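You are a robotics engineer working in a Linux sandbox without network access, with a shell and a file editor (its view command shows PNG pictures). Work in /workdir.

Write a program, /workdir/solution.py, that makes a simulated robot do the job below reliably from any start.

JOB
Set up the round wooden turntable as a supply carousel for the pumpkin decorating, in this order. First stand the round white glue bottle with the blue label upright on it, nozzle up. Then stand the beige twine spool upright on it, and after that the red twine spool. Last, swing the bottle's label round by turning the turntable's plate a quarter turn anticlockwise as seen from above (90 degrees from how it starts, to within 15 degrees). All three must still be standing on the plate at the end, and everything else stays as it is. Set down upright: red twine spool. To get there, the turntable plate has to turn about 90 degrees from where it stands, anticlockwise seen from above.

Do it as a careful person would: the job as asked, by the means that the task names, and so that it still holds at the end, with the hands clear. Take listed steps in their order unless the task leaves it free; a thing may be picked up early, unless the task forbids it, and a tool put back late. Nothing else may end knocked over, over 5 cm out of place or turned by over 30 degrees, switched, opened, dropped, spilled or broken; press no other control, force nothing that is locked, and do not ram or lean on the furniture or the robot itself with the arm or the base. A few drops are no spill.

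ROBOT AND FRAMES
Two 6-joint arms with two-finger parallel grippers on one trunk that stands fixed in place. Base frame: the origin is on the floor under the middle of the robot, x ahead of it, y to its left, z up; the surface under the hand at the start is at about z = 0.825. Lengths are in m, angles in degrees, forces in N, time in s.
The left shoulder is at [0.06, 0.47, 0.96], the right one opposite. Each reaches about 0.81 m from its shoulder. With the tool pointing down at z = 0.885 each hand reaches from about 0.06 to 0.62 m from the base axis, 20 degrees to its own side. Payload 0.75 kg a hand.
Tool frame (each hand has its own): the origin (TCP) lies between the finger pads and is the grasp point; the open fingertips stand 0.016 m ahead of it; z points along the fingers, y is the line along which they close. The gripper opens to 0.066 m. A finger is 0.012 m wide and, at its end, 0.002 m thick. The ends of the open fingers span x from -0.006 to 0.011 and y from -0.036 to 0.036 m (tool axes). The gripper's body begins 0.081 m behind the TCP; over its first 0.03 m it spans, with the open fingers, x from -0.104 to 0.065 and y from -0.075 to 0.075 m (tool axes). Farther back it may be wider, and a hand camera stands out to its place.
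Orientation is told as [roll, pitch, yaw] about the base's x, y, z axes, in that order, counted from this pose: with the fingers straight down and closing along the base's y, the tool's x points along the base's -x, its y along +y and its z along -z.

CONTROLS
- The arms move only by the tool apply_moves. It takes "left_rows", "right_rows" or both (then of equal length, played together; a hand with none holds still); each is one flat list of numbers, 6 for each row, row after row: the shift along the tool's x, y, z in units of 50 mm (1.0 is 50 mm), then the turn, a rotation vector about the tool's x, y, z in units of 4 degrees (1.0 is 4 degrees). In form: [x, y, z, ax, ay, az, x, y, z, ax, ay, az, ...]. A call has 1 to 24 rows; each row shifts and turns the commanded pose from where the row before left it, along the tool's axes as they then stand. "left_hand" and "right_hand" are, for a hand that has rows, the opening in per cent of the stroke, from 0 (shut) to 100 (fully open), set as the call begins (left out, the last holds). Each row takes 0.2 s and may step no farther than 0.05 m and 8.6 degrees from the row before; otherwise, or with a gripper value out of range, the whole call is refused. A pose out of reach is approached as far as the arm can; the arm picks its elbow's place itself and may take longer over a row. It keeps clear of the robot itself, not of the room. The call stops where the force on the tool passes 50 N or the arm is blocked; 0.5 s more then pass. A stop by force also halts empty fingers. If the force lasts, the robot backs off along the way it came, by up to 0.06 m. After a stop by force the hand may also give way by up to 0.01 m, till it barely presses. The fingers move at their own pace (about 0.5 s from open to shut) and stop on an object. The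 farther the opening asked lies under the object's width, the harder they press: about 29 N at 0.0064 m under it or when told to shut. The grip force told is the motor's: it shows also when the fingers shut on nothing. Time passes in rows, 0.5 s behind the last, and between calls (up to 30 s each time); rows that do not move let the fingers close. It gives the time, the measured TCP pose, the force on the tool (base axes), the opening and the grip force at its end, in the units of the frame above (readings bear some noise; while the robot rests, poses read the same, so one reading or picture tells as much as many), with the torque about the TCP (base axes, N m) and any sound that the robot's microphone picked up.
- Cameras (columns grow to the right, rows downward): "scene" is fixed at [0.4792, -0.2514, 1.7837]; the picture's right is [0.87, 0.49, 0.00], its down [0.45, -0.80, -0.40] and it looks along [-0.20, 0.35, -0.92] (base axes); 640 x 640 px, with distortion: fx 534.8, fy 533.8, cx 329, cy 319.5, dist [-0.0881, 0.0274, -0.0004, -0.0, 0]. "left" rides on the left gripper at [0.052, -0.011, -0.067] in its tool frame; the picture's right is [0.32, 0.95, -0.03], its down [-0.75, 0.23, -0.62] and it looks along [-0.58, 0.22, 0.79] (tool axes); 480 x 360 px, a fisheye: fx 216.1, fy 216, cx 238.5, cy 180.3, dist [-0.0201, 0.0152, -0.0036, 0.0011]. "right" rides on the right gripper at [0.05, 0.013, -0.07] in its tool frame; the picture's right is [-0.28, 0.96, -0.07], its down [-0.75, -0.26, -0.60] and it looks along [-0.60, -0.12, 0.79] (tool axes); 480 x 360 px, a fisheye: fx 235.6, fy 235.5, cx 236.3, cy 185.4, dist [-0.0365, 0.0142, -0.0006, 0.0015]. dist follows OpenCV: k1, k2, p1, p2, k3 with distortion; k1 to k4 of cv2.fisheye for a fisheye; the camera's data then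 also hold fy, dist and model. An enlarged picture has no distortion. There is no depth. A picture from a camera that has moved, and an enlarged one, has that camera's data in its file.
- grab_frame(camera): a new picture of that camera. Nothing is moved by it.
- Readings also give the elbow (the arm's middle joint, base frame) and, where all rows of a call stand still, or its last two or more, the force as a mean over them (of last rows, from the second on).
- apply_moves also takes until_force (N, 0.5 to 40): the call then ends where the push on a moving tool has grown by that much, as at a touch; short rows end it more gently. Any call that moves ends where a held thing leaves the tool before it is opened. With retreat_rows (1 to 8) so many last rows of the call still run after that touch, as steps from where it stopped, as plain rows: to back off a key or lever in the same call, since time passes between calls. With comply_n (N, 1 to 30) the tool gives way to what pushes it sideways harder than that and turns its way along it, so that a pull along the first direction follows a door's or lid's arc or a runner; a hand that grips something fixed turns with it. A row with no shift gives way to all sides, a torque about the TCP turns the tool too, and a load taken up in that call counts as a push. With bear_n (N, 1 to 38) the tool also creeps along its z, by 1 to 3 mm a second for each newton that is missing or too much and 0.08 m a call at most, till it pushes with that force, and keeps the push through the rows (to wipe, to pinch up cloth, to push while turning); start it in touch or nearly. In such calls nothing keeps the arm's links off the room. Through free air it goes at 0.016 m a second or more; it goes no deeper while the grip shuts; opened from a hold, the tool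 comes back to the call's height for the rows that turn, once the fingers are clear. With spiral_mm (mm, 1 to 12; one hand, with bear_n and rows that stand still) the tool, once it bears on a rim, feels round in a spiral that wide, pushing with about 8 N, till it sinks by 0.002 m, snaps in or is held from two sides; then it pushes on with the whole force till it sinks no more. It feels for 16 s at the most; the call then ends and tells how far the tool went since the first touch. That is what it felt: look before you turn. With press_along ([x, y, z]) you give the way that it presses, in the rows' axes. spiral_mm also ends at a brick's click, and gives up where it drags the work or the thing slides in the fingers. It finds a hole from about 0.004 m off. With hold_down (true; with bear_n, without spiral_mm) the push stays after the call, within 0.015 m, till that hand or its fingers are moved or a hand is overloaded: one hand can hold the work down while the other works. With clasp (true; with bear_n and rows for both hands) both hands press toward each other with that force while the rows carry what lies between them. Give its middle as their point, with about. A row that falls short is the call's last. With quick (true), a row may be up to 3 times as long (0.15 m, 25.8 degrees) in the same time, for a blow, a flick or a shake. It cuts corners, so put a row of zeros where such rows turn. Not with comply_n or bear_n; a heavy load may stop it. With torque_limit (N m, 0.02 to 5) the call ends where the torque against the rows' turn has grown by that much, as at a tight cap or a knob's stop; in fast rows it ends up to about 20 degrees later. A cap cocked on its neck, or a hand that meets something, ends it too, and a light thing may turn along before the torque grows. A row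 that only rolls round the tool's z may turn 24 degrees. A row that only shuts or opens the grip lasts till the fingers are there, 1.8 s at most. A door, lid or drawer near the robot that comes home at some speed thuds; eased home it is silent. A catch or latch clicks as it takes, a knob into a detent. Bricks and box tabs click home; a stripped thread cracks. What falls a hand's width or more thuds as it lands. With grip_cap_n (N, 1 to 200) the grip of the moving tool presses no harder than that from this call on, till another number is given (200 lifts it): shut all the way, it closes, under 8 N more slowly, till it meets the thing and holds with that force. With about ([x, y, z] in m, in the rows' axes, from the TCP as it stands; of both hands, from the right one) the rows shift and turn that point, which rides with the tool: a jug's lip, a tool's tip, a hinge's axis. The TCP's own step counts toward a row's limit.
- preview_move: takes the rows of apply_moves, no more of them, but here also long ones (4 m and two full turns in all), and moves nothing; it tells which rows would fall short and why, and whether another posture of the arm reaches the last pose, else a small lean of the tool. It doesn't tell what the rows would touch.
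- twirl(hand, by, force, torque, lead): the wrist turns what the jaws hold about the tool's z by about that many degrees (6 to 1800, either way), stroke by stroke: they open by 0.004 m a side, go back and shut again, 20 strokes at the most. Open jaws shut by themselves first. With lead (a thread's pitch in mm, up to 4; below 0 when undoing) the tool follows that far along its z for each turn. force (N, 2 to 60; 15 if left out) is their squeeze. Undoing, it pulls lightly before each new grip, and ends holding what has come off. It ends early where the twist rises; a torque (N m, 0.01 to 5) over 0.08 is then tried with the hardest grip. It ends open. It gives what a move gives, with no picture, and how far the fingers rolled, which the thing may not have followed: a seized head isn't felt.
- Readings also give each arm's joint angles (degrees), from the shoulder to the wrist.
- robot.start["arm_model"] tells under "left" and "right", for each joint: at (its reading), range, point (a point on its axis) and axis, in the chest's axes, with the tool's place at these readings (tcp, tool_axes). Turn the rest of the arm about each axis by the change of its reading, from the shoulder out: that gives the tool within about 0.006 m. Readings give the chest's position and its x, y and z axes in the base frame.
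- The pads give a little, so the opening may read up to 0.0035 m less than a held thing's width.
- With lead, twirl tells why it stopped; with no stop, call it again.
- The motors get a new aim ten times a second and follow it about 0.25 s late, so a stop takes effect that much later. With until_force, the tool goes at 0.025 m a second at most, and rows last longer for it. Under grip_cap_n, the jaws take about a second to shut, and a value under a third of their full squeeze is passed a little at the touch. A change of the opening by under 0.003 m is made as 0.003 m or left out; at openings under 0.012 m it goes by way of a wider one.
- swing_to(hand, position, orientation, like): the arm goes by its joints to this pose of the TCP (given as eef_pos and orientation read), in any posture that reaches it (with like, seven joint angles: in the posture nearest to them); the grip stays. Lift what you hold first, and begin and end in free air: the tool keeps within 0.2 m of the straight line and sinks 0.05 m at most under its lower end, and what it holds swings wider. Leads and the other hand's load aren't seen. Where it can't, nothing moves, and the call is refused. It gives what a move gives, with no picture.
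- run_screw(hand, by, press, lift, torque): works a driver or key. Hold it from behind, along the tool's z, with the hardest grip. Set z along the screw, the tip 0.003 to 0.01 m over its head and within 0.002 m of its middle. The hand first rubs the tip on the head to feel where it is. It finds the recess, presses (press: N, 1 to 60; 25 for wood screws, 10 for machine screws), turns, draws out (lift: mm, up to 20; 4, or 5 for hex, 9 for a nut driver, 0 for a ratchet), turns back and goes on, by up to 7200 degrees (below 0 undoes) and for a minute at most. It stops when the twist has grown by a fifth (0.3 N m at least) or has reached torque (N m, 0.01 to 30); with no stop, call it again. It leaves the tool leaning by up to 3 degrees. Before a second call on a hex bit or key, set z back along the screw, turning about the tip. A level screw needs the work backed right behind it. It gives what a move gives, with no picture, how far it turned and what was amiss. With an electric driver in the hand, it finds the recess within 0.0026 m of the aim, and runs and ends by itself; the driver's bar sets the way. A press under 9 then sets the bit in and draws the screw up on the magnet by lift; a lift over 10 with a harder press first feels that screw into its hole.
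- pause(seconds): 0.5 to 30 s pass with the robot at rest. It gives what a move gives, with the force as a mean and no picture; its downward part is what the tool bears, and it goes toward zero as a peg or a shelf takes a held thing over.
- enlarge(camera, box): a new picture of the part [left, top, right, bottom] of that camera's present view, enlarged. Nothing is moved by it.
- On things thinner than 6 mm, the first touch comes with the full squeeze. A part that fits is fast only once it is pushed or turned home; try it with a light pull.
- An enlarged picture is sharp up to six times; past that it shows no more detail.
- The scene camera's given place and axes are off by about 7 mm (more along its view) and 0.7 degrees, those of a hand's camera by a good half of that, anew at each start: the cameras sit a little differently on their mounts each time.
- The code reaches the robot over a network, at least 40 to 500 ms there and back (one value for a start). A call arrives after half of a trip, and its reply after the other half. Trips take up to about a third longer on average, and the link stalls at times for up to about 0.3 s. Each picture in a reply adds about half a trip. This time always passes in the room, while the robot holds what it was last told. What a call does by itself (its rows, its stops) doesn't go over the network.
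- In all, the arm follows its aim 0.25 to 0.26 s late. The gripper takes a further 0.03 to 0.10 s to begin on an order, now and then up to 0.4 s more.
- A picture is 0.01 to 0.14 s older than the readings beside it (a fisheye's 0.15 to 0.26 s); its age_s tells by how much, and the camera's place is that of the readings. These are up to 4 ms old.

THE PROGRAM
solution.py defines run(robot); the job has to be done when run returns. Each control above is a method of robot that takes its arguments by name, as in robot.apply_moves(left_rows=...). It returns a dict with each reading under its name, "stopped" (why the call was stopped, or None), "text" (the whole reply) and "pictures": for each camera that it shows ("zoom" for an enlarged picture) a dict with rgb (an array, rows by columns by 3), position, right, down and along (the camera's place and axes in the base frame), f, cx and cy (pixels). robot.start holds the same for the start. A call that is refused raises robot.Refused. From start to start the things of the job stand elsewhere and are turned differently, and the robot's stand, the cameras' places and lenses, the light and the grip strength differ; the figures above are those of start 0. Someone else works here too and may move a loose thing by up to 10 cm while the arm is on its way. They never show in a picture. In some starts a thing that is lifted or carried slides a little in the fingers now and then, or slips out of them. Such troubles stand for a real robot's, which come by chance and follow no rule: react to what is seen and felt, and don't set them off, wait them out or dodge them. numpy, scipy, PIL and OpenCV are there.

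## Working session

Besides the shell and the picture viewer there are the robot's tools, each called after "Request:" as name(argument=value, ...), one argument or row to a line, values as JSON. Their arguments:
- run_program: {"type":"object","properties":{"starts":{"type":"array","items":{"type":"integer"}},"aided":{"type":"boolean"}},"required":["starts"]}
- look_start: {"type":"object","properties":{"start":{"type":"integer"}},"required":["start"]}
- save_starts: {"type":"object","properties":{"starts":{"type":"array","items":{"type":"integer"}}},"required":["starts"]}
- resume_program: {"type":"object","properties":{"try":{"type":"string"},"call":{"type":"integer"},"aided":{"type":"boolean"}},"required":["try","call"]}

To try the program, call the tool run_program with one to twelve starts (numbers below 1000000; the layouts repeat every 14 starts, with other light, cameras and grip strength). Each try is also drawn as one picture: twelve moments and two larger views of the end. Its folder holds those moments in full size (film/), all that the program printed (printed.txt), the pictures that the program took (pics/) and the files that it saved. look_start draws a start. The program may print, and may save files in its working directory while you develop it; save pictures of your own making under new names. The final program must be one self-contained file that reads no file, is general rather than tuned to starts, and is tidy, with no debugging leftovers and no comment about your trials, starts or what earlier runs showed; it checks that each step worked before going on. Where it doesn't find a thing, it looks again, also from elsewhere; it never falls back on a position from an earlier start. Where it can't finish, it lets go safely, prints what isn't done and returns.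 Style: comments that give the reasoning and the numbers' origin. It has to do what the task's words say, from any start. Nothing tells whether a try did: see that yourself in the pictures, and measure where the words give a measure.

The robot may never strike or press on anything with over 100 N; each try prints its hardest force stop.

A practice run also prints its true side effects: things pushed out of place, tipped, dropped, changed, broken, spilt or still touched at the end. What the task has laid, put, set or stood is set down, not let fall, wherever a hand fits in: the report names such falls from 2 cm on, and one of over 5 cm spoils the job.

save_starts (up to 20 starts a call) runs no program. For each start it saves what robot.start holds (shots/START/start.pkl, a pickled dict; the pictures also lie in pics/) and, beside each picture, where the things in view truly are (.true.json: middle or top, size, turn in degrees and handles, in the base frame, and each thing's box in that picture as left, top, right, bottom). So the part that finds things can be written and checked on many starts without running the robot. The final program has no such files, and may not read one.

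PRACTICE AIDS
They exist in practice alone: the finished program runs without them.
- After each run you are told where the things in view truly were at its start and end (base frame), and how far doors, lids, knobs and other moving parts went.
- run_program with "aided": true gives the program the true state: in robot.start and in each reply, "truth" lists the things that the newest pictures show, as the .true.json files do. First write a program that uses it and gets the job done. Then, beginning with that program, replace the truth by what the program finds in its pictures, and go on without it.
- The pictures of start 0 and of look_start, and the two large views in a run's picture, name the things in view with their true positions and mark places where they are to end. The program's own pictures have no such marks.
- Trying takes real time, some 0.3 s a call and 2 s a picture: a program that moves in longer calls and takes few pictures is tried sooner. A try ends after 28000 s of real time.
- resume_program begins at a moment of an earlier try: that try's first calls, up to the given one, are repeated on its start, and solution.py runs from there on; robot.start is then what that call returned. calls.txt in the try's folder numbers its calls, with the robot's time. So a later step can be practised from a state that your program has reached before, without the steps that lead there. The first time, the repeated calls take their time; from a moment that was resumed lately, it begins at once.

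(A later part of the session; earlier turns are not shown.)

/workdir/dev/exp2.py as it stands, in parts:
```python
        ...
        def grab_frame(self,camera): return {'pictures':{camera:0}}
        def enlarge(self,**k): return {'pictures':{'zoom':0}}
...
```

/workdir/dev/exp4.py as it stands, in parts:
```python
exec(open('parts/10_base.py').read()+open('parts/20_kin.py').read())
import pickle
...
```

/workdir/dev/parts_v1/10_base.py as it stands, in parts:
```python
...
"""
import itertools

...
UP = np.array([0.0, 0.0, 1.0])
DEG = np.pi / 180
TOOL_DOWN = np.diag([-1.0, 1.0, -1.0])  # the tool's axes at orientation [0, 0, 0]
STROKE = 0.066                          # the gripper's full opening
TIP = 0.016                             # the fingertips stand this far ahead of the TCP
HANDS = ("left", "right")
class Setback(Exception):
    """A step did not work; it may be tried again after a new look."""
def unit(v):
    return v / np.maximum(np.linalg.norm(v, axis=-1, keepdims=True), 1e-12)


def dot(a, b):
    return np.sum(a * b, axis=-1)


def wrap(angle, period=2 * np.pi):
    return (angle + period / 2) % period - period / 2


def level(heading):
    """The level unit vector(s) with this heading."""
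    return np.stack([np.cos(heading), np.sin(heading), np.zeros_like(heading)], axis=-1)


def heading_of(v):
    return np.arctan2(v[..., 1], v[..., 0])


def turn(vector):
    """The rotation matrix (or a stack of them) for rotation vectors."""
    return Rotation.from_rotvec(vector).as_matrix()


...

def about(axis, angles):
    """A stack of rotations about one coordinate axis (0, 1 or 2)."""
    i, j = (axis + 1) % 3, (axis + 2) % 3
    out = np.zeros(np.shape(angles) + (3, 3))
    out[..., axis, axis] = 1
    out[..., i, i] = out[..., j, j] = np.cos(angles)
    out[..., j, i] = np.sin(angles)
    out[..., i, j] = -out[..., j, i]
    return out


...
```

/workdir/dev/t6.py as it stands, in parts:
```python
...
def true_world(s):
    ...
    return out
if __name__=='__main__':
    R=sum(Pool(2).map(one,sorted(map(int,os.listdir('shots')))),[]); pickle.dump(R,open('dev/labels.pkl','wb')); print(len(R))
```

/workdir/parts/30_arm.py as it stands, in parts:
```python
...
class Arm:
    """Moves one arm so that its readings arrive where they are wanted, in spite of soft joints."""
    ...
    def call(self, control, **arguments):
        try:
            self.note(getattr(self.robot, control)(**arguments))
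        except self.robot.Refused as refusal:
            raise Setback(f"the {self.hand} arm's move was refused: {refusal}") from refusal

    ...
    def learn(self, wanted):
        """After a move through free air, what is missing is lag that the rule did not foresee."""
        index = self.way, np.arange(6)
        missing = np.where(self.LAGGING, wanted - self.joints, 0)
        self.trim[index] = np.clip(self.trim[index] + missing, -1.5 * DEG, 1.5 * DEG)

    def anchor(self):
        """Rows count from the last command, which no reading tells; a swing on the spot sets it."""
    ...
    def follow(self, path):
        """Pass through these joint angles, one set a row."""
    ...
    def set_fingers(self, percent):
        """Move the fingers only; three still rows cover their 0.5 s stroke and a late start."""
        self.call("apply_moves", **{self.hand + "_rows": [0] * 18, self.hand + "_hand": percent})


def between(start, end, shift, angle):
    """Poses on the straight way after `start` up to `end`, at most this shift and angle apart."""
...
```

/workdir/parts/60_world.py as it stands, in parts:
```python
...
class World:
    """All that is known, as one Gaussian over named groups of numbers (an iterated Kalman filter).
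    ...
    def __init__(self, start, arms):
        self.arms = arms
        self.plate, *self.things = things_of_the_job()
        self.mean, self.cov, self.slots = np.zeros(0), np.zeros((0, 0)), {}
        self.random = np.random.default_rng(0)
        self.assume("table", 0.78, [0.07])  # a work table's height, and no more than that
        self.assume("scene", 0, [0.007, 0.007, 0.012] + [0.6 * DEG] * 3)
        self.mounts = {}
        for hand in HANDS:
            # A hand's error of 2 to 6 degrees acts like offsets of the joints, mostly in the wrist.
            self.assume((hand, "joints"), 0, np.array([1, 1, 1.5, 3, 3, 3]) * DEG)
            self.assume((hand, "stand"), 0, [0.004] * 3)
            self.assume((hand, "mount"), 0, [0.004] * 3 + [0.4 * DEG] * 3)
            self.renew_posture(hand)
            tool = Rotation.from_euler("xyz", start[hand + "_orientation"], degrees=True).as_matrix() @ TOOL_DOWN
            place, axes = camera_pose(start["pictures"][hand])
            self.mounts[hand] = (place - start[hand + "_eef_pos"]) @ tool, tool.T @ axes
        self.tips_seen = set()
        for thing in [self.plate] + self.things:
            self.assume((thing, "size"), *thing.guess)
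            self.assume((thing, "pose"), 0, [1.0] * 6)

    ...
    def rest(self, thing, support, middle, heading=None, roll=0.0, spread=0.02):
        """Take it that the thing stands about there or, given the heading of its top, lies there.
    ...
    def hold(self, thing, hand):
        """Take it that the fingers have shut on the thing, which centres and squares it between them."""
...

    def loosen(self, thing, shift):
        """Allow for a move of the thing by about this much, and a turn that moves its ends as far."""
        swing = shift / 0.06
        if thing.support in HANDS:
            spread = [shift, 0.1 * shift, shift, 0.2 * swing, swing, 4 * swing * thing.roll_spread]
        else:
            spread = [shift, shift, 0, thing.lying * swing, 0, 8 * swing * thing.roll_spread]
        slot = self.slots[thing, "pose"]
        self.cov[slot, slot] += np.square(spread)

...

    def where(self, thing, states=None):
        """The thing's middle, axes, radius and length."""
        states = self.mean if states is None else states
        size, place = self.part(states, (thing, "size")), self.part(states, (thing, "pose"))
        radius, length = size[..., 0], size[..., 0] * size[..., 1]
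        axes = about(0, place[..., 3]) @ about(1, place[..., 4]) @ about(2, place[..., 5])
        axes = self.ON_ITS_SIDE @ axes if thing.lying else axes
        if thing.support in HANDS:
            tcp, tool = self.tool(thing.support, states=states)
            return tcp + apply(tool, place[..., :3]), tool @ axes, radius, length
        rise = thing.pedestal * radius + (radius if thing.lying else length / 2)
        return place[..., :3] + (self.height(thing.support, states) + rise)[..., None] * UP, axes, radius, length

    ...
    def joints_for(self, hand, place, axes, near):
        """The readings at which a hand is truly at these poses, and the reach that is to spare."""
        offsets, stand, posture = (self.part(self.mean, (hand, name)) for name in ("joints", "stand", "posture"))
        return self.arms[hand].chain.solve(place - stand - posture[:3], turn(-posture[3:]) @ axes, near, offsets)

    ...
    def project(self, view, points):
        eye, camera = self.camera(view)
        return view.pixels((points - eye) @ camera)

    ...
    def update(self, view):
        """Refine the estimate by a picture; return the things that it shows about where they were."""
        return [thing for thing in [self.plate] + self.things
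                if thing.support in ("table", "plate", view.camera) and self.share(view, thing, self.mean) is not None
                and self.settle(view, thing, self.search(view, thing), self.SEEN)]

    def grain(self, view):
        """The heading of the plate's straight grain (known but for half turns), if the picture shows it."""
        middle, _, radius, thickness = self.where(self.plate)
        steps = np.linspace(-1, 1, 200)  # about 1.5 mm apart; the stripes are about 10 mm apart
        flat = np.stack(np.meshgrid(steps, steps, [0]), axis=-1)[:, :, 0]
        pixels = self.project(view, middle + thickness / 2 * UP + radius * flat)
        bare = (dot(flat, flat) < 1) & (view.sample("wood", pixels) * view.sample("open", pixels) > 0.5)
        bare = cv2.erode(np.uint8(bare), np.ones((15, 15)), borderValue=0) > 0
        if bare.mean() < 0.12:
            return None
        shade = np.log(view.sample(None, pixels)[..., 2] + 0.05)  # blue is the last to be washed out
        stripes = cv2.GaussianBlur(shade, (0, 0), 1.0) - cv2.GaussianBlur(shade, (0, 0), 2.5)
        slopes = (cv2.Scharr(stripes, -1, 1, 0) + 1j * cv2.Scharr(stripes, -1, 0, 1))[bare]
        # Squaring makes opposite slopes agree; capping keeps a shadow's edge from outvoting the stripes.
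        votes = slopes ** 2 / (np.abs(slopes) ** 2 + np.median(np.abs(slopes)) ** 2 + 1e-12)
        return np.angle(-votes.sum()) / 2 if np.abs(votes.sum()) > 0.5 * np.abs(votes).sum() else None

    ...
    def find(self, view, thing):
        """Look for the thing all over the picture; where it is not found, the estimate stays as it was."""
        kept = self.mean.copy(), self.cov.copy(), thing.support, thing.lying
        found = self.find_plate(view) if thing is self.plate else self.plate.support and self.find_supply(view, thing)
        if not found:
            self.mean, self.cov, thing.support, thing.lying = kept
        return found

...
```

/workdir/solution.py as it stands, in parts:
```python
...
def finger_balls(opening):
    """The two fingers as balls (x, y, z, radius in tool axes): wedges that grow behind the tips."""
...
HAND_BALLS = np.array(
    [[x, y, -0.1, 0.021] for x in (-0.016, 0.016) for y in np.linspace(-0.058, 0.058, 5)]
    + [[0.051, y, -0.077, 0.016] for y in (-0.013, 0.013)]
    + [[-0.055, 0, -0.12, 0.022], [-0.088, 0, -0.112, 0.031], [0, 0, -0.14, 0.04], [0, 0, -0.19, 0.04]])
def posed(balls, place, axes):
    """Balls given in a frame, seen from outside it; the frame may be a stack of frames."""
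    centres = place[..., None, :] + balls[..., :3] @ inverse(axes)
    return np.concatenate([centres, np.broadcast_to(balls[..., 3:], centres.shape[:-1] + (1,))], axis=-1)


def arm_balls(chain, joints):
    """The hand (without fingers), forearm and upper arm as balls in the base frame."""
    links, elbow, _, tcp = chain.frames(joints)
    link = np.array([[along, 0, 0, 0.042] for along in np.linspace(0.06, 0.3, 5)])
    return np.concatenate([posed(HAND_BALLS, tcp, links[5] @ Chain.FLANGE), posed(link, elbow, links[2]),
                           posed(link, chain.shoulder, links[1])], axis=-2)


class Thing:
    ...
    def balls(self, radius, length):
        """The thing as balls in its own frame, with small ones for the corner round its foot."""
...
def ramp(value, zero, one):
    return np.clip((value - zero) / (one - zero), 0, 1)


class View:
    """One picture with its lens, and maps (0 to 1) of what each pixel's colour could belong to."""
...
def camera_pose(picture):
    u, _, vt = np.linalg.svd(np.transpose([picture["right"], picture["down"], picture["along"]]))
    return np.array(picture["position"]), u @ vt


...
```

```bash
cd /workdir && python3 - <<'EOF'
p='parts/10_base.py'; s=open(p).read()
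s=s.replace('''def about(axis''','''def aligning(a, b):
    """The least rotation that takes the direction a to b."""
    return turn(unit(np.cross(a, b)) * np.arccos(np.clip(a @ b, -1, 1)))


def about(axis''').rstrip()+'''


def grid(*values):
    """All combinations of the values, as one flat array for each."""
    return [column.ravel() for column in np.meshgrid(*values, indexing="ij")]


def leaning(heading, tilt):
    """The axes of a tool whose fingers point down and, by `tilt`, toward the heading."""
    return about(2, heading) @ about(1, -tilt) @ TOOL_DOWN


'''
open(p,'w').write(s)
p='parts/60_world.py'; s=open(p).read()
s=s.replace('''    def loosen(self''','''    def release(self, thing, support):
        """Take it that the thing stays as the hand had it, upright or on its side."""
        middle, axes, _, _ = self.where(thing)
        heading = None if axes[2, 2] > 0.7 else heading_of(axes[:, 2])
        unrolled = np.eye(3) if heading is None else self.ON_ITS_SIDE @ about(0, heading)
        self.rest(thing, support, middle, heading, heading_of(axes[:, 0] @ unrolled), spread=0.006)

    def spin(self, angle):
        """Take it that the plate has turned by about this much, with all that stands on it."""
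        centre = self.where(self.plate)[0]
        for thing in self.things:
            middle, axes, _, _ = self.where(thing)
            self.rest(thing, "plate", centre + about(2, angle) @ (middle - centre), None,
                      heading_of(axes[:, 0]) + angle, spread=0.01)

    def loosen(self''').replace('''    def where(self''','''    def plate_top(self):
        """The middle of the plate's top, and its radius."""
        middle, _, radius, thickness = self.where(self.plate)
        return middle + thickness / 2 * UP, radius

    def held_by(self, hand):
        return next((thing for thing in self.things if thing.support == hand), None)

    def in_hand(self, thing):
        """A held thing's middle and axes in the tool's frame."""
        (tcp, tool), (middle, axes, _, _) = self.tool(thing.support), self.where(thing)
        return (middle - tcp) @ tool, tool.T @ axes

    def where(self''').replace('''        middle, _, radius, thickness = self.where(self.plate)
        steps''','''        top, radius = self.plate_top()
        steps''').replace("middle + thickness / 2 * UP + radius * flat","top + radius * flat")
open(p,'w').write(s)
EOF
cat > parts/70_plan.py <<'EOF'
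# -------------------------------------------------------------------------------------- planning

def tight(margin, ample):
    """A cost for a margin: 0 where it is ample, 1 where it is used up, endless beyond."""
    return np.where(margin < 0, np.inf, ramp(margin, ample, 0) ** 2)


class Planner:
    """Chooses poses and paths by trying many against the arms' reach and the room around them."""

    CLUTTER = 0.04                        # the sprigs and rosettes that lie about are no higher
    DECK = np.array([0.14, 0.21, -0.12])  # the front corner of the robot's own deck, from a shoulder

    def __init__(self, world):
        self.world, self.arms = world, list(world.arms.values())

    # ---- how good a posture is

    def room(self, arm, balls, floor, ignored, spin):
        """The least gap from each set of balls to anything else, with the plate turned on by `spin`."""
        world, centres = self.world, balls[..., :3]
        mirrored = np.stack([centres[..., 0], np.abs(centres[..., 1]), centres[..., 2]], axis=-1)
        gaps = [centres[..., 2] - world.height("table") - floor,
                (mirrored - np.abs(arm.chain.shoulder) - self.DECK).max(-1)]
        other = self.arms[1 - self.arms.index(arm)]
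        gaps += [np.linalg.norm(centres - ball[:3], axis=-1) - 0.09 for ball in arm_balls(other.chain, other.joints)[2::4]]
        for thing in [world.plate] + world.things:
            if thing.support not in ("table", "plate") or thing in ignored:
                continue
            middle, axes, radius, length = world.where(thing)
            points = centres
            if thing.support == "plate":
                top = world.plate_top()[0]
                points = top + (centres - top) @ about(2, spin)
            points = (points - middle) @ axes
            for low, high, width in thing.parts:
                out = np.hypot(points[..., 0], points[..., 1]) - width * radius
                along = np.abs(points[..., 2] - (low + high - 1) * length / 2) - (high - low) * length / 2
                gaps.append(np.where((out > 0) & (along > 0), np.hypot(out, along), np.maximum(out, along)))
        return (np.min(gaps, axis=0) - balls[..., 3]).min(-1)

    def gaps(self, arm, joints, ends, floor=0.0, gone=(), touched=(), spin=0.0):
        """The room round the arm and hand, and that round `ends` (fingers and load, in tool axes)."""
        place, axes = self.world.tool(arm.hand, joints)
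        body = np.concatenate([posed(HAND_BALLS, place, axes), arm_balls(arm.chain, joints)[..., len(HAND_BALLS):, :]], axis=-2)
        return (self.room(arm, body, self.CLUTTER, gone, spin),
                self.room(arm, posed(ends, place, axes), floor, (*gone, *touched), spin))

    def ends(self, opening, thing=None, in_hand=None):
        """The fingers and what they hold, as balls in tool axes."""
        if thing is None:
            return finger_balls(opening)
        _, _, radius, length = self.world.where(thing)
        return np.vstack([finger_balls(opening), posed(thing.balls(radius, length), *(in_hand or self.world.in_hand(thing)))])

    def rate(self, arm, place, axes, ends, spin=0.0, **scene):
        """Joints for a stack of poses, and a cost that grows near limits and obstacles."""
        joints, spare = self.world.joints_for(arm.hand, place, axes, np.zeros(6))
        # A straight wrist turns its two rolls wildly for small moves, and far rolls make long swings.
        cost = 2 * tight(spare, 15 * DEG) + tight(np.abs(joints[:, 4]), 25 * DEG) + joints ** 2 @ [0, 0, 0, 0.3, 0, 0.1]
        able = spare >= 0
        if able.any():
            body, tips = self.gaps(arm, joints[able], ends, spin=np.broadcast_to(spin, able.shape)[able], **scene)
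            # The fingers are wedges and the things are round, so 2 mm of overlap only nudges a thing.
            cost[able] += 3 * tight(body, 0.035) + 4 * tight(tips + 0.002, 0.014)
        return joints, cost

    # ---- poses

    def rest_pose(self, arm, work):
        """Drawn in and turned aside from the scene camera's sight of the work."""
        heading = np.array([-25, 25]) * DEG
        place = arm.chain.shoulder + 0.24 * level(heading) + 0.14 * UP
        joints, _ = self.world.joints_for(arm.hand, place, leaning(heading, 0.0), np.zeros(6))
        return joints[np.linalg.norm(place - work, axis=1).argmax()]

    def viewpoint(self, point):
        """An arm and its joints for a good look at the point."""
        options = []
        for arm in self.arms:
            tilt, distance = grid(np.arange(-10, 61, 10) * DEG, [0.22, 0.27, 0.32])
            axes = leaning(heading_of(point - arm.chain.shoulder), tilt)
            # The free part of the picture, above the fingers, looks this far off the tool's z.
            place = point - distance[:, None] * (axes @ [-0.14, 0, 1])
            joints, cost = self.rate(arm, place, axes, self.ends(STROKE) + [0, 0, 0, 0.03], floor=0.12)
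            options += [(c, arm, q) for c, q in zip(cost + tilt ** 2 + 2 * distance, joints)]
        return self.cheapest(options, "no hand can look there")

    def grip(self, thing):
        """An arm and its tool's pose for a grip in which the thing can also be stood on the plate.

        Where there is none, any grip will do: the thing is then laid on the plate and gripped anew.
        """
        middle, axes, _, length = self.world.where(thing)
        # Gripped a little over its centre of mass, a thing hangs upright of itself. A spool is gripped
        # higher and from half above, which keeps the hand off the sprigs.
        best_height, best_tilt = (0.03, 70 * DEG) if thing.patches else (0.16, 35 * DEG)
        picks = []
        for arm, tilt, height in itertools.product(self.arms, np.arange(10, 91, 5) * DEG, (-0.07, 0, 0.07)):
            round_it, aside = grid(np.arange(0, 360, 5 if thing.lying else 10) * DEG, [0, -0.003, 0.003])
            tool = leaning(round_it, tilt)
            # 2 mm short of the axis, the fingertips stay off the table beside a thing that lies.
            tcp = (best_height + height) * length * UP - 0.002 * tool[..., 2] + aside[:, None] * tool[..., 1]
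            _, cost = self.rate(arm, middle + tcp @ axes.T, axes @ tool, self.ends(STROKE))
            cost += (tilt - best_tilt) ** 2 + 4 * abs(height) + 60 * np.abs(aside)
            n = cost.argmin()
            picks.append((cost[n], arm, tcp[n], tool[n]))
        options = []
        for cost, arm, tcp, tool in sorted(picks, key=lambda pick: pick[0]):
            if cost < min([np.inf] + [option[0] for option in options]):
                standing = self.spots(arm, thing, (-tcp @ tool * [1, 0, 1], tool.T), lying=False)
                options.append((cost + min(20, standing[0]), arm, middle + axes @ tcp, axes @ tool))
        return self.cheapest(options, f"no hand can grip the {thing.name}")

    def spots(self, arm, thing, in_hand, lying):
        """The best way to put a held thing on the plate: cost, offset from its middle, axis, joints above."""
        top, plate_radius = self.world.plate_top()
        _, _, radius, length = self.world.where(thing)
        bearing, share, yaw = grid(np.arange(0, 360, 15) * DEG, [0.52, 0.35], np.arange(0, 360, 12) * DEG)
        offset = (share * plate_radius)[:, None] * level(bearing)
        if lying:  # with the side up that faces the hand
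            axes = World.ON_ITS_SIDE @ about(0, yaw) @ about(2, -heading_of(-in_hand[1][2]))
        else:
            axes = about(2, yaw)
        tool = axes @ in_hand[1].T
        tcp = top + offset + (radius if lying else length / 2) * UP - tool @ in_hand[0]
        ends, scene = self.ends(STROKE, thing, in_hand), {"gone": [thing], "touched": [self.world.plate]}
        _, cost = self.rate(arm, tcp, tool, ends, **scene)
        above, cost_above = self.rate(arm, tcp + 0.05 * UP, tool, ends, **scene)
        _, cost_leaving = self.rate(arm, tcp - 0.06 * tool[..., 2], tool, self.ends(STROKE), **scene)
        cost += 0.3 * cost_above + 0.3 * np.minimum(cost_leaving, 10)
        if lying:  # to be gripped again it should lie near the arm, with its top pointing away
            out = (top + offset - arm.chain.shoulder) * [1, 1, 0]
            cost += 10 * np.linalg.norm(out, axis=1) - dot(unit(out), axes[..., 2]) + 5 * share
        else:
            # The first goes to the far side, out of the arms' way; the others follow at thirds of the round.
            first = [heading_of(self.world.where(other)[0] - top) for other in self.world.things
                     if other.support == "plate" and other is not thing]
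            shoulders = np.clip(top, *np.sort([each.chain.shoulder for each in self.arms], axis=0))
            cost += 1 - np.cos(3 * (bearing - first[0]) if first else bearing - heading_of(top - shoulders))
            cost += 6 * (0.52 - share)
        n = cost.argmin()
        return cost[n], offset[n], axes[n, :, 2], above[n]

    def spot(self, arm, thing):
        """Where and how to put down what the arm holds: upright if that can be done in this grip."""
        standing = self.spots(arm, thing, self.world.in_hand(thing), lying=False)
        option = standing if standing[0] < np.inf else self.spots(arm, thing, self.world.in_hand(thing), lying=True)
        return self.cheapest([option], f"the {thing.name} cannot be brought onto the plate")

    def on_rim(self, bearing, axes):
        """The TCP that puts the fingertips on the plate, well inside its edge."""
        top, radius = self.world.plate_top()
        return top + (radius - 0.032) * level(bearing) - TIP * axes[..., 2]

    def stroke(self, angle):
        """An arm, a bearing on the plate, the tool's axes, and as much of the angle as goes in one stroke."""
        options = []
        for arm, part in itertools.product(self.arms, (1, 0.5)):
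            bearing, tilt, roll = grid(np.arange(0, 360, 10) * DEG, np.array([0, 20, 35]) * DEG, np.array([0, -45, 45]) * DEG)
            halfway = self.on_rim(bearing + part * angle / 2, TOOL_DOWN)
            axes = leaning(heading_of(halfway - arm.chain.shoulder), tilt) @ about(2, roll)
            costs = [self.rate(arm, self.on_rim(bearing + spin, axes), axes, self.ends(0) + [0, 0, 0, 0.02],
                               spin=spin, floor=-0.02, touched=[self.world.plate])[1]
                     for spin in np.linspace(0, part * angle, 7)]
            cost = np.max(costs, axis=0) + (tilt - 20 * DEG) ** 2 + 2 * (1 - part)
            n = cost.argmin()
            options.append((cost[n], arm, bearing[n], axes[n], part * angle))
        return self.cheapest(options, "no hand can turn the plate")

    @staticmethod
    def cheapest(options, complaint):
        cost, *choice = min(options, key=lambda option: option[0], default=[np.inf])
        if cost == np.inf:
            raise Setback(complaint)
        return choice

    def within_reach(self, arm, place, axes):
        """The pose, with the tool leaning outward by as little as it takes to reach that place."""
        hinge = np.cross(level(heading_of(place - arm.chain.shoulder)), UP)
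        leant = turn(np.arange(0, 41, 2)[:, None] * DEG * hinge) @ axes
        _, spare = self.world.joints_for(arm.hand, place, leant, arm.joints)
        return place, leant[np.minimum(spare, 3 * DEG).argmax()]

    # ---- paths

    def through(self, arm, poses):
        """The joints for one pose after another."""
        path = [arm.joints]
        for place, axes in poses:
            joints, spare = self.world.joints_for(arm.hand, place, axes, path[-1])
            if spare < -1 * DEG:
                raise Setback(f"the {arm.hand} arm cannot reach that far")
            path.append(joints)
        return path[1:]

    def route(self, arm, goal):
        """A path joint by joint, with the shoulder raised on the way by as much as keeps all clear."""
        ends, options = self.ends(arm.width, self.world.held_by(arm.hand)), []
        for lifts in itertools.product(np.array([0, 8, 16, 28]) * DEG, repeat=2):
            raised = [np.maximum(joints - [0, lift, 0, 0, 0, 0], arm.chain.range[:, 0])
                      for joints, lift in zip((arm.joints, goal), lifts)]
            corners = [arm.joints, *raised, goal]
            path = np.vstack([arm.joints] + [np.linspace(a, b, int(np.ceil(np.abs(b - a).max() / (4 * DEG))) + 1)[1:]
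                                             for a, b in zip(corners, corners[1:])] + [goal])
            gap = np.minimum(*self.gaps(arm, path, ends, floor=self.CLUTTER))
            # 4 cm cover the tool's trailing; near its ends a path cannot have more room than they have.
            places = arm.chain.pose(path)[0]
            wanted = np.minimum(*(gap[end] + 0.2 * np.linalg.norm(places - places[end], axis=1) for end in (0, -1)))
            if gap.min() >= min(0.005, gap[0] - 0.002, gap[-1] - 0.002):
                options.append((100 * (np.minimum(wanted, 0.04) - gap).max() + sum(lifts), path[1:]))
        return self.cheapest(options, f"the {arm.hand} arm has no free way")[0]


EOF
sed -i 's/options.append((100 \* (np.minimum(wanted, 0.04) - gap).max() + sum(lifts), path\[1:\]))/options.append((100 * max(0, *(np.minimum(wanted, 0.04) - gap)) + sum(lifts), path[1:]))/' parts/70_plan.py
cat > parts/80_job.py <<'EOF'
# --------------------------------------------------------------------------------------- the job

class Job:
    """Looks, does the first step that is still open, and looks again, until nothing is left to do."""

    QUARTER, CLOSE_ENOUGH = 90 * DEG, 6 * DEG  # the task allows 15 degrees; the rest is for measuring
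    MOST_ROUNDS = 30                           # eight are needed when nothing goes wrong

    def __init__(self, robot):
        self.robot = robot
        self.arms = {hand: Arm(robot, hand) for hand in HANDS}
        self.world = World(robot.start, self.arms)
        self.planner = Planner(self.world)
        self.parked = set()
        self.stood = set()  # what a hand has set down upright
        self.turned = 0.0   # the plate's angle since the start
        self.grain = None   # the grain's heading at the start, and where the plate then was

    def do(self):
        """Tell whether the job got done."""
        for _ in range(self.MOST_ROUNDS):
            try:
                if self.next_step():
                    return True
            except Setback as setback:
                print(f"Setback: {setback}.")
                self.back_off()
        return False

    def next_step(self):
        """Do one step; return True if a look with the hands clear shows that none is left."""
        held = [thing for thing in self.world.things if thing.support in HANDS]
        if held:
            self.put_down(held[0])
            return False
        missing = self.overview()
        if self.waiting():
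            if self.waiting()[0] in missing:
                raise Setback(f"the {self.waiting()[0].name} is nowhere to be seen")
            self.pick_up(self.waiting()[0])
        elif abs(self.QUARTER - self.turned) > self.CLOSE_ENOUGH:
            self.turn_plate(self.QUARTER - self.turned)
        else:
            self.park()
            return True
        return False

    def waiting(self):
        """The things, in their order, that do not stand on the plate as a hand has set them down."""
        return [thing for thing in self.world.things if thing not in self.stood]

    # ---- moving

    def travel(self, arm, joints):
        """Go there by a free way, while the other arm is parked."""
        self.park([other for other in self.arms.values() if other is not arm])
        self.parked.discard(arm)
        self.swing(arm, joints)

    def swing(self, arm, joints):
        arm.follow(self.planner.route(arm, joints))
        arm.learn(joints)

    def park(self, arms=None):
        for arm in arms or self.arms.values():
            if arm not in self.parked:
                self.swing(arm, self.planner.rest_pose(arm, self.work_place()))
                if not arm.anchored:
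                    arm.anchor()
                self.parked.add(arm)

    def line(self, arm, place, axes, within=0.002):
        """Go straight there, at 7.5 cm a second, and make up for what is missing; return what still is."""
        for _ in range(3):
            path = self.planner.through(arm, between(self.world.tool(arm.hand), (place, axes), 0.015, 4 * DEG))
            arm.follow(path)
            arm.learn(path[-1])
            missing = np.linalg.norm(self.world.tool(arm.hand)[0] - place)
            if missing < within:
                break
        return missing

    def shift(self, arm, step):
        """Move the tool roughly by this step."""
        place, axes = self.world.tool(arm.hand)
        self.line(arm, *self.planner.within_reach(arm, place + step, axes), within=0.015)

    def lower_to_touch(self, arm, depth):
        """Sink in 4 mm steps until the readings stop following.

        Friction drowns a light touch in the force reading, but the arm is a spring of about
        0.7 N/mm: a command 4 to 8 mm under the touch presses with only a few newtons.
        """
        step, (start, axes) = 0.004, self.world.tool(arm.hand)
        heights = [start[2]]
        for sunk in np.arange(step, depth + step, step):
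            arm.follow(self.planner.through(arm, [(start - sunk * UP, axes)]))
            heights.append(self.world.tool(arm.hand)[0][2])
            held_back = heights[-1] - (start[2] - sunk)
            if held_back > 2 * step or (held_back > step and heights[-2] - heights[-1] < 0.4 * step):
                return
        raise Setback(f"the {arm.hand} hand felt nothing under it")

    def back_off(self):
        """After a setback, let go of what is not properly held and get into free air."""
        for arm in self.arms.values():
            thing = self.world.held_by(arm.hand)
            if arm in self.parked:
                continue
            try:
                if thing:
                    arm.set_fingers(0)
                    if self.grips(arm, thing):
                        self.shift(arm, 0.03 * UP)
                        continue
                    self.world.release(thing, "table")  # a first place to look for it
                elif 0.01 < arm.width < STROKE - 0.003:
                    arm.set_fingers(100)
                place, axes = self.world.tool(arm.hand)
                if place[2] < self.world.height("table") + 0.18:
                    self.shift(arm, 0.02 * UP - 0.06 * axes[:, 2])
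                arm.set_fingers(100)
            except Setback as setback:
                print(f"Setback while backing off: {setback}.")

    # ---- looking

    def work_place(self):
        """The plate's middle or, until it is found, the spot that the scene camera looks at."""
        if self.world.plate.support:
            return self.world.plate_top()[0]
        eye, axes = camera_pose(self.robot.start["pictures"]["scene"])
        return eye + axes[:, 2] * (self.world.height("table") - eye[2]) / axes[2, 2]

    def scene_view(self, things=()):
        """A picture of the scene camera, enlarged to these things if any are given."""
        if not things:
            return self.world.view(self.robot.grab_frame(camera="scene")["pictures"]["scene"])
        whole = View(self.robot.start["pictures"]["scene"])
        corners = np.array(list(itertools.product((-1, 1), (-1, 1), (-0.4, 0.4))))
        places = [self.world.where(thing) for thing in things]
        pixels = self.world.project(whole, np.vstack([middle + max(radius, 0.1) * corners for middle, _, radius, _ in places]))
        size = np.array(whole.image.shape[1::-1])
        side = min(np.ptp(pixels, axis=0).max(), *size)
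        corner = np.clip((pixels.min(0) + pixels.max(0) - side) / 2, 0, size - side).astype(int)
        box = [*corner.tolist(), *(corner + int(side)).tolist()]
        return self.world.view(self.robot.enlarge(camera="scene", box=box)["pictures"]["zoom"])

    def hand_view(self, arm):
        arm.call("pause", seconds=0.5)  # a hand's picture is up to 0.26 s old, and the arm settles
        return self.world.view(self.robot.grab_frame(camera=arm.hand)["pictures"][arm.hand], arm.hand)

    def view_of(self, point):
        arm, joints = self.planner.viewpoint(point)
        self.travel(arm, joints)
        return self.hand_view(arm)

    def observe(self, view, wanted):
        """Refine the estimate; look all over the picture for wanted things that are not where they were."""
        seen = self.world.update(view)
        return seen + [thing for thing in wanted if thing not in seen and self.world.find(view, thing)]

    def views(self, missing):
        """Ever more pictures: from above, where the missing things last were, and all around."""
        world = self.world
        if not world.plate.support:
            yield self.scene_view()
        if world.plate.support:
            yield self.scene_view([thing for thing in [world.plate] + world.things if thing.support])
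            yield self.scene_view()
        for thing in [world.plate] + world.things:
            if thing in missing and (thing.support or thing is world.plate):
                with contextlib.suppress(Setback):
                    yield self.view_of(world.where(thing)[0] if thing.support else self.work_place())
        # 0.25 m from the plate's middle a picture takes in all that lies beside the plate on that side.
        for distance, count in ((0.25, 6), (0.5, 8)):
            for bearing in (0.25 + np.arange(count) / count) * 2 * np.pi:
                point = self.work_place() + distance * level(bearing)
                with contextlib.suppress(Setback):
                    yield self.view_of(point)

    def overview(self):
        """See where everything is and how far the plate has turned; return what was not found."""
        world = self.world
        self.park()
        missing, grain_view = [world.plate] + world.things, None
        for thing in missing:
            world.loosen(thing, 0.002)
        for view in self.views(missing):
            for thing in set(self.observe(view, missing)) & set(missing):
                if thing is not world.plate:
                    missing.remove(thing)
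                elif world.grain(view) is not None:
                    missing.remove(thing)
                    grain_view = view
            if not missing:
                break
        self.stood -= {thing for thing in world.things if thing in missing or thing.support != "plate" or thing.lying}
        grain = world.grain(grain_view) if grain_view else None
        if grain is None:
            raise Setback("the turntable's plate cannot be made out")
        # If the whole turntable has been put elsewhere, its plate has not turned on its foot by that.
        if self.grain is None or np.linalg.norm((world.plate_top()[0] - self.grain[1])[:2]) > 0.04:
            self.grain = grain - self.turned, world.plate_top()[0]
        self.turned += wrap(grain - self.grain[0] - self.turned, np.pi)
        return missing

    def watch(self, arm, thing):
        """Measure anew, by the hand's camera, the thing that it is about to touch."""
        before = self.world.where(thing)[0]
        self.world.loosen(thing, 0.004)
        if thing not in self.observe(self.hand_view(arm), [thing]):
            raise Setback(f"the {thing.name} is not where it was")
        if np.linalg.norm(self.world.where(thing)[0] - before) > 0.025:
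            raise Setback(f"the {thing.name} has been moved")

    def grips(self, arm, thing):
        """Whether the fingers stand at about the thing's width; pads and twine give by some millimetres."""
        return -0.014 < arm.width - 2 * self.world.where(thing)[2] < 0.007

    def check_hold(self, arm, thing):
        """See that the thing is still in the fingers, and how it has slid or swung in them."""
        view = self.hand_view(arm)
        if not self.grips(arm, thing):
            raise Setback(f"the {thing.name} has slipped out")
        for shift in (0.005, 0.015):
            self.world.loosen(thing, shift)
            if thing in self.world.update(view):
                break

    # ---- the steps

    def pick_up(self, thing):
        world = self.world
        # One picture of both the thing and the plate ties the hand's errors and the table's height down.
        self.observe(self.view_of(0.65 * world.where(thing)[0] + 0.35 * world.plate_top()[0]), [thing])
        arm, tcp, tool = self.planner.grip(thing)
        middle, axes, _, _ = world.where(thing)
        way_out = unit(axes[:, 2] * (axes[:, 2] @ tool[:, 2]) - tool[:, 2]) if thing.lying else -tool[:, 2]

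        def pose(back):
            middle_now, axes_now, _, _ = world.where(thing)
            change = aligning(axes[:, 2], axes_now[:, 2])
            return self.planner.within_reach(arm, middle_now + change @ (tcp - middle + back * way_out), change @ tool)

        self.travel(arm, world.joints_for(arm.hand, *pose(0.1), np.zeros(6))[0])
        # At 5.5 cm the fingertips are still just short of the thing.
        for back in (0.055, 0):
            self.watch(arm, thing)
            if self.line(arm, *pose(back)) > 0.006:
                raise Setback(f"the fingers do not get round the {thing.name}")
        self.watch(arm, thing)
        arm.set_fingers(0)
        if not self.grips(arm, thing):
            raise Setback(f"the fingers missed the {thing.name}")
        # A thing that lay swings its foot down as it is turned up, so it needs more height.
        lift = 0.12 if thing.lying else 0.08
        world.hold(thing, arm.hand)
        self.shift(arm, lift * UP)

    def put_down(self, thing):
        world, arm = self.world, self.arms[thing.support]
        self.check_hold(arm, thing)
        offset, axis, above = self.planner.spot(arm, thing)
        upright, planned = axis[2] > 0.5, world.plate_top()[0]
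        self.travel(arm, above)
        self.observe(self.scene_view(), [world.plate])
        if np.linalg.norm(world.plate_top()[0] - planned) > 0.025:
            raise Setback("the turntable has been moved")
        self.check_hold(arm, thing)
        (tcp, tool), (middle, axes, radius, length) = world.tool(arm.hand), world.where(thing)
        change = aligning(axes[:, 2], axis)
        goal = world.plate_top()[0] + offset + ((length / 2 if upright else radius) + 0.016) * UP
        self.line(arm, goal + change @ (tcp - middle), change @ tool, within=0.004)
        self.lower_to_touch(arm, 0.045)
        self.check_hold(arm, thing)
        # The bottle, which tips first, stands up again from about 15 degrees.
        if world.where(thing)[1][:, 2] @ axis < np.cos(7 * DEG):
            raise Setback(f"the {thing.name} has swung in the fingers")
        arm.set_fingers(100)
        world.release(thing, "plate")
        if upright:
            self.stood.add(thing)
        self.shift(arm, 0.01 * UP - 0.07 * world.tool(arm.hand)[1][:, 2])

    def turn_plate(self, angle):
        """Press the shut fingertips lightly on the plate near its edge, and lead it round."""
        world = self.world
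        arm, bearing, axes, angle = self.planner.stroke(angle)
        above = self.planner.within_reach(arm, self.planner.on_rim(bearing, axes) + 0.07 * UP, axes)
        self.travel(arm, world.joints_for(arm.hand, *above, np.zeros(6))[0])
        world.update(self.hand_view(arm))
        arm.set_fingers(0)
        self.line(arm, self.planner.on_rim(bearing, axes) + 0.016 * UP, axes, within=0.004)
        self.lower_to_touch(arm, 0.04)
        # The plate does not coast at 15 degrees a second. Its height is taken anew for each part of the
        # arc, so that the command stays 7 mm (about 5 N) under it.
        parts = int(abs(angle) / (15 * DEG)) + 1
        for part in np.linspace(0, angle, 5 * parts + 1)[1:].reshape(parts, 5):
            places = self.planner.on_rim(bearing + part, axes)
            places[:, 2] = world.tool(arm.hand)[0][2] - 0.007
            arm.follow(self.planner.through(arm, [(place, axes) for place in places]))
            world.spin(angle / parts)
            self.turned += angle / parts
        self.shift(arm, 0.07 * UP)
        arm.set_fingers(100)

    def give_up(self):
        """Put down what is still held, get clear, and tell what is not done."""
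        for arm in self.arms.values():
            with contextlib.suppress(Setback):
                if self.world.held_by(arm.hand):
                    self.lower_to_touch(arm, 0.3)
                    arm.set_fingers(100)
                    self.world.release(self.world.held_by(arm.hand), "table")
                    self.back_off()
                self.park([arm])
        for thing in self.waiting():
            print(f"Not done: the {thing.name} has not been seen standing on the turntable.")
        if abs(self.QUARTER - self.turned) > self.CLOSE_ENOUGH:
            print(f"Not done: the plate is turned by {self.turned / DEG:.0f} of 90 degrees.")


def run(robot):
    job = Job(robot)
    if job.do():
        print(f"Done: all three stand on the plate, which is turned by {job.turned / DEG:.0f} degrees.")
    else:
        job.give_up()
EOF
sed -i 's/^import itertools/import contextlib\nimport itertools/' parts/10_base.py
python3 - <<'EOF'
p='/workdir/parts/30_arm.py'; s=open(p).read()
s=s.replace("        missing = np.where(self.LAGGING, wanted - self.joints, 0)","        missing = np.where(self.LAGGING & self.anchored, wanted - self.joints, 0)")
open(p,'w').write(s)
EOF
cat > dev/harness.py <<'EOF'


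# ---- development harness (not part of the final program)
import pickle, time, traceback, functools
_run = run
def run(robot):
    np.set_printoptions(precision=1, suppress=True, linewidth=200)
    out = open('log.txt', 'w'); tape = []; S = {'clock': 0, 'depth': 0}; T = {}
    N = {'turntable':'turntable','glue bottle':'craft glue bottle','beige spool':'jute twine spool','red spool':'red twine spool'}
    def P(*a): print(f"{len(tape):3d} {S['clock']:5.1f}", ' ' * S['depth'], *a, file=out, flush=True)
    class Rec:
        start = robot.start; Refused = robot.Refused
        def __getattr__(s, n):
            def f(**k):
                try: r = getattr(robot, n)(**k)
                except robot.Refused as e: tape.append((n, k, str(e))); P('REFUSED', n, e); raise
                tape.append((n, k, r)); S['clock'] = r.get('clock', S['clock'])
                for t in r.get('truth', []): T[t['name']] = t
                if 'left_ft_force' in r: S['r'] = r
                if r.get('stopped'): P('STOPPED', n, r['stopped'])
                for key in r:
                    if 'sound' in key or 'hear' in key: P('SOUND', r[key])
                return r
            return f
    def est(w, t):
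        if not t.support: return t.name[:3] + ':lost'
        m, a, r, l = w.where(t); q = T.get(N[t.name])
        if t is w.plate: m = m + UP * l / 2
        s = f"{t.name[:3]}:{t.support[0]}{'L' if t.lying else ''}"
        s += f"e{(m - q.get('centre', q.get('top'))) * 1000}" if q else f"{m * 1000}"
        if t.support in HANDS: s += f" tilt{np.arccos(a[2, 2]) / DEG:.1f}/{q and q.get('tilt')} in{w.part(w.mean, (t, 'pose'))[[0, 1, 2, 3, 4]] * [1e3, 1e3, 1e3, 57.3, 57.3]}"
        return s
    def hook(cls, name, after=None, before=None):
        f = getattr(cls, name); f = getattr(f, '__wrapped__', f)
        @functools.wraps(f)
        def g(self, *a, **k):
            if before: P(name, before(self, *a, **k))
            t0 = time.process_time(); S['depth'] += 1
            try: r = f(self, *a, **k)
            except Setback as e:
                if not getattr(e, 'told', 0): P('SETBACK', name, e); e.told = 1
                raise
            finally: S['depth'] -= 1
            if after: P(name, after(self, r, *a, **k), f'({time.process_time() - t0:.1f}s)' if time.process_time() - t0 > 1.5 else '')
            return r
        setattr(cls, name, g)
    def shares(w, v):
        if 'on_view' in globals(): on_view(w, v, len(tape))
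        return ' '.join('-' if (x := t.support and w.share(v, t, w.mean)) is None else f'{x:.2f}' for t in [w.plate] + w.things)
    F = lambda arm: np.array(S['r'][arm.hand + '_ft_force'])
    hook(World, 'update', lambda w, r, v: f"{v.camera} [{shares(w, v)}] " + ' '.join(est(w, t) for t in r))
    hook(World, 'find', lambda w, r, v, t: f"{v.camera} {bool(r)} [{shares(w, v)}] {est(w, t)}")
    hook(Job, 'overview', lambda j, r: f"missing {[t.name for t in r]} turned {j.turned / DEG:.1f} true {T.get('turntable plate', {}).get('now')}")
    for n in ('pick_up', 'put_down'): hook(Job, n, before=lambda j, t: t.name)
    hook(Job, 'turn_plate', before=lambda j, a: a / DEG); hook(Job, 'back_off', before=lambda j: '')
    hook(Job, 'swing', lambda j, r, arm, q: f"{arm.hand} q{q / DEG} d{(arm.joints - q) / DEG}")
    hook(Job, 'line', lambda j, r, arm, p, a, **k: f"{arm.hand} {p * 1000} d{(j.world.tool(arm.hand)[0] - p) * 1000} F{F(arm)} q{arm.joints / DEG}")
    hook(Job, 'lower_to_touch', lambda j, r, arm, d: f"{j.world.tool(arm.hand)[0] * 1000} F{F(arm)} foot " + (f"{(j.world.where(t)[0][2] - j.world.where(t)[3] / 2 - j.world.height('plate')) * 1000:.1f} true {T.get(N[t.name], {}).get('foot_top_z')} {T.get('turntable', {}).get('top')}" if (t := j.world.held_by(arm.hand)) else ''))
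    hook(Arm, 'set_fingers', lambda a, r, p: f"{a.hand} {p} width {a.width}")
    _cheapest = Planner.cheapest
    def ch(options, complaint): S['cost'] = min([o[0] for o in options], default=np.inf); return _cheapest(options, complaint)
    Planner.cheapest = staticmethod(ch)
    hook(Planner, 'grip', lambda p, r, t: f"cost {S['cost']:.2f} {r[0].hand} off{(r[1] - p.world.where(t)[0]) * 1000} z{r[2][:, 2] * 57.3}")
    hook(Planner, 'spot', lambda p, r, arm, t: f"cost {S['cost']:.2f} off{r[0] * 1000} axis{r[1]}")
    hook(Planner, 'stroke', lambda p, r, a: f"cost {S['cost']:.2f} {r[0].hand} bearing {r[1] / DEG:.0f} z{r[2][:, 2] * 57.3} by {r[3] / DEG:.0f}")
    try: _run(Rec())
    except Exception: P(traceback.format_exc()); raise
    finally:
        if 'on_view' not in globals(): pickle.dump((robot.start, tape), open('tape.pkl', 'wb'))
EOF
cat > dev/build.sh <<'EOF'
#!/bin/sh
cd /workdir; cat parts/*.py > solution.py; [ "$1" = final ] || cat dev/harness.py >> solution.py; python3 -m py_compile solution.py
EOF
chmod +x dev/build.sh; dev/build.sh
cat > dev/t10.py <<'EOF'
# plan the whole job on the true layouts
from t6 import *
def plan(s):
    st,T,w=true_world(s); p=Planner(w); o=[f'{s}']; C={}
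    ch=Planner.cheapest
    def c2(options,complaint): C['c']=min([x[0] for x in options],default=np.inf); return ch(options,complaint)
    p.cheapest=c2
    def park():
        for a in w.arms.values(): a.joints=p.rest_pose(a,w.plate_top()[0])
    try:
        for t in w.things:
            park(); t0=time.time(); arm,tcp,tool=p.grip(t); c=C['c']; dt=time.time()-t0; m,ax,r,l=w.where(t)
            arm.joints,sp=w.joints_for(arm.hand,tcp,tool,np.zeros(6)); g=p.gaps(arm,arm.joints,p.ends(STROKE)); q=arm.joints; w.hold(t,arm.hand)
            off,axis,above=p.spot(arm,t)
            o.append(f"  {t.name[:3]} {arm.hand[0]} c{c:.1f}/{C['c']:.1f} tilt{np.arccos(-tool[:,2]@ax[:,2])/DEG:.0f} t{(tcp-m)@ax[:,2]/l+.5:.2f} sp{sp/DEG:.0f} g{np.array(g)*1e3} q{q/DEG} b{heading_of(off)/DEG:.0f} r{np.linalg.norm(off)/w.plate_top()[1]:.2f} up{axis[2]:.0f} q{above/DEG} {dt:.0f}s")
            w.rest(t,'plate',w.plate_top()[0]+off)
        park(); t0=time.time(); arm,b,ax,an=p.stroke(90*DEG); o.append(f"  turn {arm.hand[0]} c{C['c']:.1f} b{b/DEG:.0f} tilt{np.arccos(-ax[2,2])/DEG:.0f} by{an/DEG:.0f} {time.time()-t0:.0f}s")
    except Setback as e: o.append(str(e))
    return '\n'.join(' '.join(x.replace('. ',' ').replace('.]',']').split()) for x in o)
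if __name__=='__main__':
    np.set_printoptions(precision=0)
    for r in Pool(2).imap(plan,list(map(int,sys.argv[1:])) or range(14)): print(r)
EOF
OMP_NUM_THREADS=1 python3 dev/t10.py
```

```text
0
glu l c0.3/0.0 tilt80 t0.53 sp37 g[32 9] q[25 33 84 5 73 24] b0 r0.52 up1 q[ 45 15 116 -6 -31 4] 0s
bei l c0.1/0.0 tilt35 t0.68 sp24 g[38 10] q[65 46 58 4 41 -7] b-120 r0.52 up1 q[63 16 91 -5 39 8] 1s
red l c0.1/0.0 tilt30 t0.68 sp30 g[43 10] q[21 40 67 -1 43 2] b120 r0.52 up1 q[ 51 -5 116 4 39 -8] 1s
turn r c0.2 b220 tilt20 by90 0s
1
glu l c0.7/0.0 tilt85 t0.60 sp43 g[41 8] q[19 27 94 7 62 15] b0 r0.52 up1 q[ 41 18 114 0 -37 -0] 0s
bei l c0.3/0.0 tilt35 t0.68 sp14 g[41 8] q[64 53 45 -3 47 5] b-120 r0.52 up1 q[56 16 91 4 38 -6] 0s
red l c0.3/0.0 tilt30 t0.68 sp32 g[40 8] q[17 38 72 2 40 -5] b120 r0.52 up1 q[ 46 -3 115 -1 38 3] 0s
turn r c0.1 b170 tilt20 by90 0s
2
glu l c2.6/1.4 tilt90 t0.53 sp8 g[21 9] q[35 59 38 0 83 30] b0 r0.52 up1 q[ 49 46 74 2 -30 -2] 0s
bei r c0.1/0.0 tilt25 t0.68 sp54 g[42 10] q[ 34 7 124 -4 24 7] b-120 r0.52 up1 q[43 11 98 -1 45 1] 0s
red l c0.1/0.0 tilt35 t0.68 sp18 g[43 10] q[27 52 50 3 43 -5] b120 r0.52 up1 q[53 26 79 1 40 -2] 0s
turn l c0.2 b90 tilt35 by90 0s
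3
glu l c0.8/0.4 tilt85 t0.53 sp38 g[27 9] q[20 32 91 2 62 22] b0 r0.52 up1 q[ 41 20 121 -10 -46 6] 1s
bei r c0.1/0.0 tilt30 t0.68 sp47 g[42 10] q[ 39 23 103 1 24 -2] b-120 r0.52 up1 q[60 24 83 3 44 -5] 0s
red l c0.1/0.0 tilt30 t0.68 sp32 g[42 10] q[19 38 77 1 36 -2] b120 r0.52 up1 q[ 49 -4 121 -5 33 9] 0s
turn r c0.3 b220 tilt35 by90 0s
4
glu l c1.4/0.7 tilt85 t0.60 sp25 g[29 8] q[19 45 86 3 54 24] b0 r0.52 up1 q[ 39 38 111 4 -54 -2] 1s
bei r c0.0/0.0 tilt25 t0.68 sp27 g[47 13] q[44 43 85 -3 27 6] b-120 r0.52 up1 q[56 45 63 -2 47 5] 0s
red l c0.1/0.0 tilt20 t0.68 sp17 g[47 13] q[16 53 64 2 43 -5] b120 r0.52 up1 q[ 40 19 108 3 33 -6] 1s
turn r c0.1 b190 tilt20 by90 0s
5
glu l c2.1/0.2 tilt90 t0.60 sp35 g[13 8] q[25 35 81 5 62 26] b0 r0.52 up1 q[ 45 28 102 7 -40 -5] 0s
bei r c0.1/0.0 tilt25 t0.68 sp59 g[43 11] q[ 41 9 119 -1 27 2] b-120 r0.52 up1 q[54 19 84 -1 52 2] 0s
red l c0.1/0.0 tilt30 t0.68 sp36 g[43 11] q[20 34 81 0 36 -1] b120 r0.52 up1 q[ 50 7 104 -4 40 8] 0s
turn r c0.0 b170 tilt20 by90 0s
6
glu l c1.8/0.5 tilt85 t0.60 sp26 g[19 9] q[23 44 85 3 56 27] b0 r0.52 up1 q[ 39 35 112 -11 -53 6] 1s
bei l c0.0/0.0 tilt30 t0.68 sp14 g[44 11] q[63 56 58 -3 37 5] b-120 r0.52 up1 q[ 54 29 90 6 31 -10] 1s
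red l c0.1/0.0 tilt20 t0.68 sp20 g[45 11] q[21 50 66 -0 44 1] b120 r0.52 up1 q[ 46 17 108 -1 36 3] 1s
turn r c0.4 b190 tilt20 by90 0s
7
glu l c1.9/0.8 tilt90 t0.60 sp29 g[30 6] q[23 41 86 6 51 22] b0 r0.52 up1 q[ 42 36 110 2 -56 -1] 0s
bei r c0.1/0.0 tilt25 t0.68 sp40 g[44 10] q[ 45 30 103 -5 22 9] b-120 r0.52 up1 q[56 32 80 -3 44 6] 0s
red l c0.1/0.0 tilt25 t0.68 sp20 g[44 10] q[21 50 64 -1 41 1] b120 r0.52 up1 q[ 46 12 111 -1 32 3] 0s
turn r c0.4 b210 tilt20 by90 0s
8
glu l c0.7/0.4 tilt85 t0.53 sp29 g[31 9] q[32 41 71 3 73 28] b0 r0.52 up1 q[ 49 34 92 1 -31 -1] 0s
bei r c0.2/0.0 tilt25 t0.68 sp52 g[42 9] q[ 45 5 126 -6 24 10] b-120 r0.52 up1 q[49 12 96 2 46 -4] 0s
red l c0.2/0.0 tilt35 t0.68 sp22 g[42 9] q[27 48 57 3 40 -4] b120 r0.52 up1 q[53 15 95 1 34 -2] 0s
turn r c0.3 b210 tilt20 by90 0s
9
glu l c0.3/0.1 tilt75 t0.53 sp20 g[38 8] q[24 50 69 5 75 18] b0 r0.52 up1 q[ 43 22 125 -7 -42 4] 0s
bei l c0.1/0.0 tilt25 t0.68 sp14 g[36 12] q[ 64 56 51 9 49 -20] b-120 r0.52 up1 q[61 20 98 -3 37 7] 1s
red l c1.1/0.7 tilt45 t0.68 sp14 g[23 12] q[23 56 60 -7 20 9] b120 r0.52 up1 q[ 47 -1 140 -67 -7 60] 2s
turn l c2.2 b80 tilt20 by45 0s
10
glu l c1.0/0.2 tilt90 t0.60 sp27 g[25 9] q[28 43 68 0 69 32] b0 r0.52 up1 q[ 47 30 100 -2 -40 1] 1s
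bei r c0.1/0.0 tilt30 t0.68 sp49 g[42 10] q[ 31 21 104 -1 25 2] b-120 r0.52 up1 q[ 53 10 100 1 40 -1] 0s
red l c0.1/0.0 tilt30 t0.68 sp19 g[42 10] q[23 50 51 -2 49 4] b120 r0.52 up1 q[ 52 9 101 3 40 -6] 0s
turn r c0.0 b170 tilt20 by90 0s
11
glu l c1.0/0.4 tilt80 t0.53 sp18 g[26 8] q[26 52 69 4 68 18] b0 r0.52 up1 q[ 46 33 116 -3 -49 1] 1s
bei r c0.2/0.0 tilt20 t0.68 sp42 g[45 11] q[ 45 28 112 5 20 -9] b-120 r0.52 up1 q[60 29 89 1 43 -3] 0s
red l c0.7/0.1 tilt25 t0.68 sp8 g[46 11] q[25 62 44 -3 48 6] b120 r0.52 up1 q[ 51 12 119 5 25 -9] 1s
turn l c2.0 b50 tilt20 by45 0s
12
glu l c1.1/0.1 tilt90 t0.60 sp36 g[23 8] q[30 34 78 5 65 27] b0 r0.52 up1 q[ 47 29 95 -11 -34 9] 0s
bei r c0.4/0.0 tilt25 t0.68 sp55 g[40 8] q[ 35 3 123 12 31 -24] b120 r0.52 up1 q[62 35 53 0 67 -0] 0s
red l c0.3/0.0 tilt35 t0.68 sp31 g[41 8] q[26 39 68 -6 38 9] b-120 r0.52 up1 q[62 35 57 4 53 -7] 0s
turn r c0.0 b170 tilt20 by90 0s
13
glu l c1.3/0.6 tilt90 t0.60 sp22 g[27 9] q[-80 48 67 0 65 5] b45 r0.52 up1 q[-51 32 112 11 -54 -7] 1s
bei l c0.4/0.0 tilt20 t0.68 sp30 g[43 9] q[-41 40 78 18 47 -51] b-75 r0.52 up1 q[-48 13 105 -0 42 0] 0s
red l c0.2/0.0 tilt30 t0.68 sp17 g[42 9] q[-78 53 56 -1 40 2] b165 r0.52 up1 q[-64 14 107 -5 29 8] 0s
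turn l c0.9 b240 tilt20 by90 0s
```

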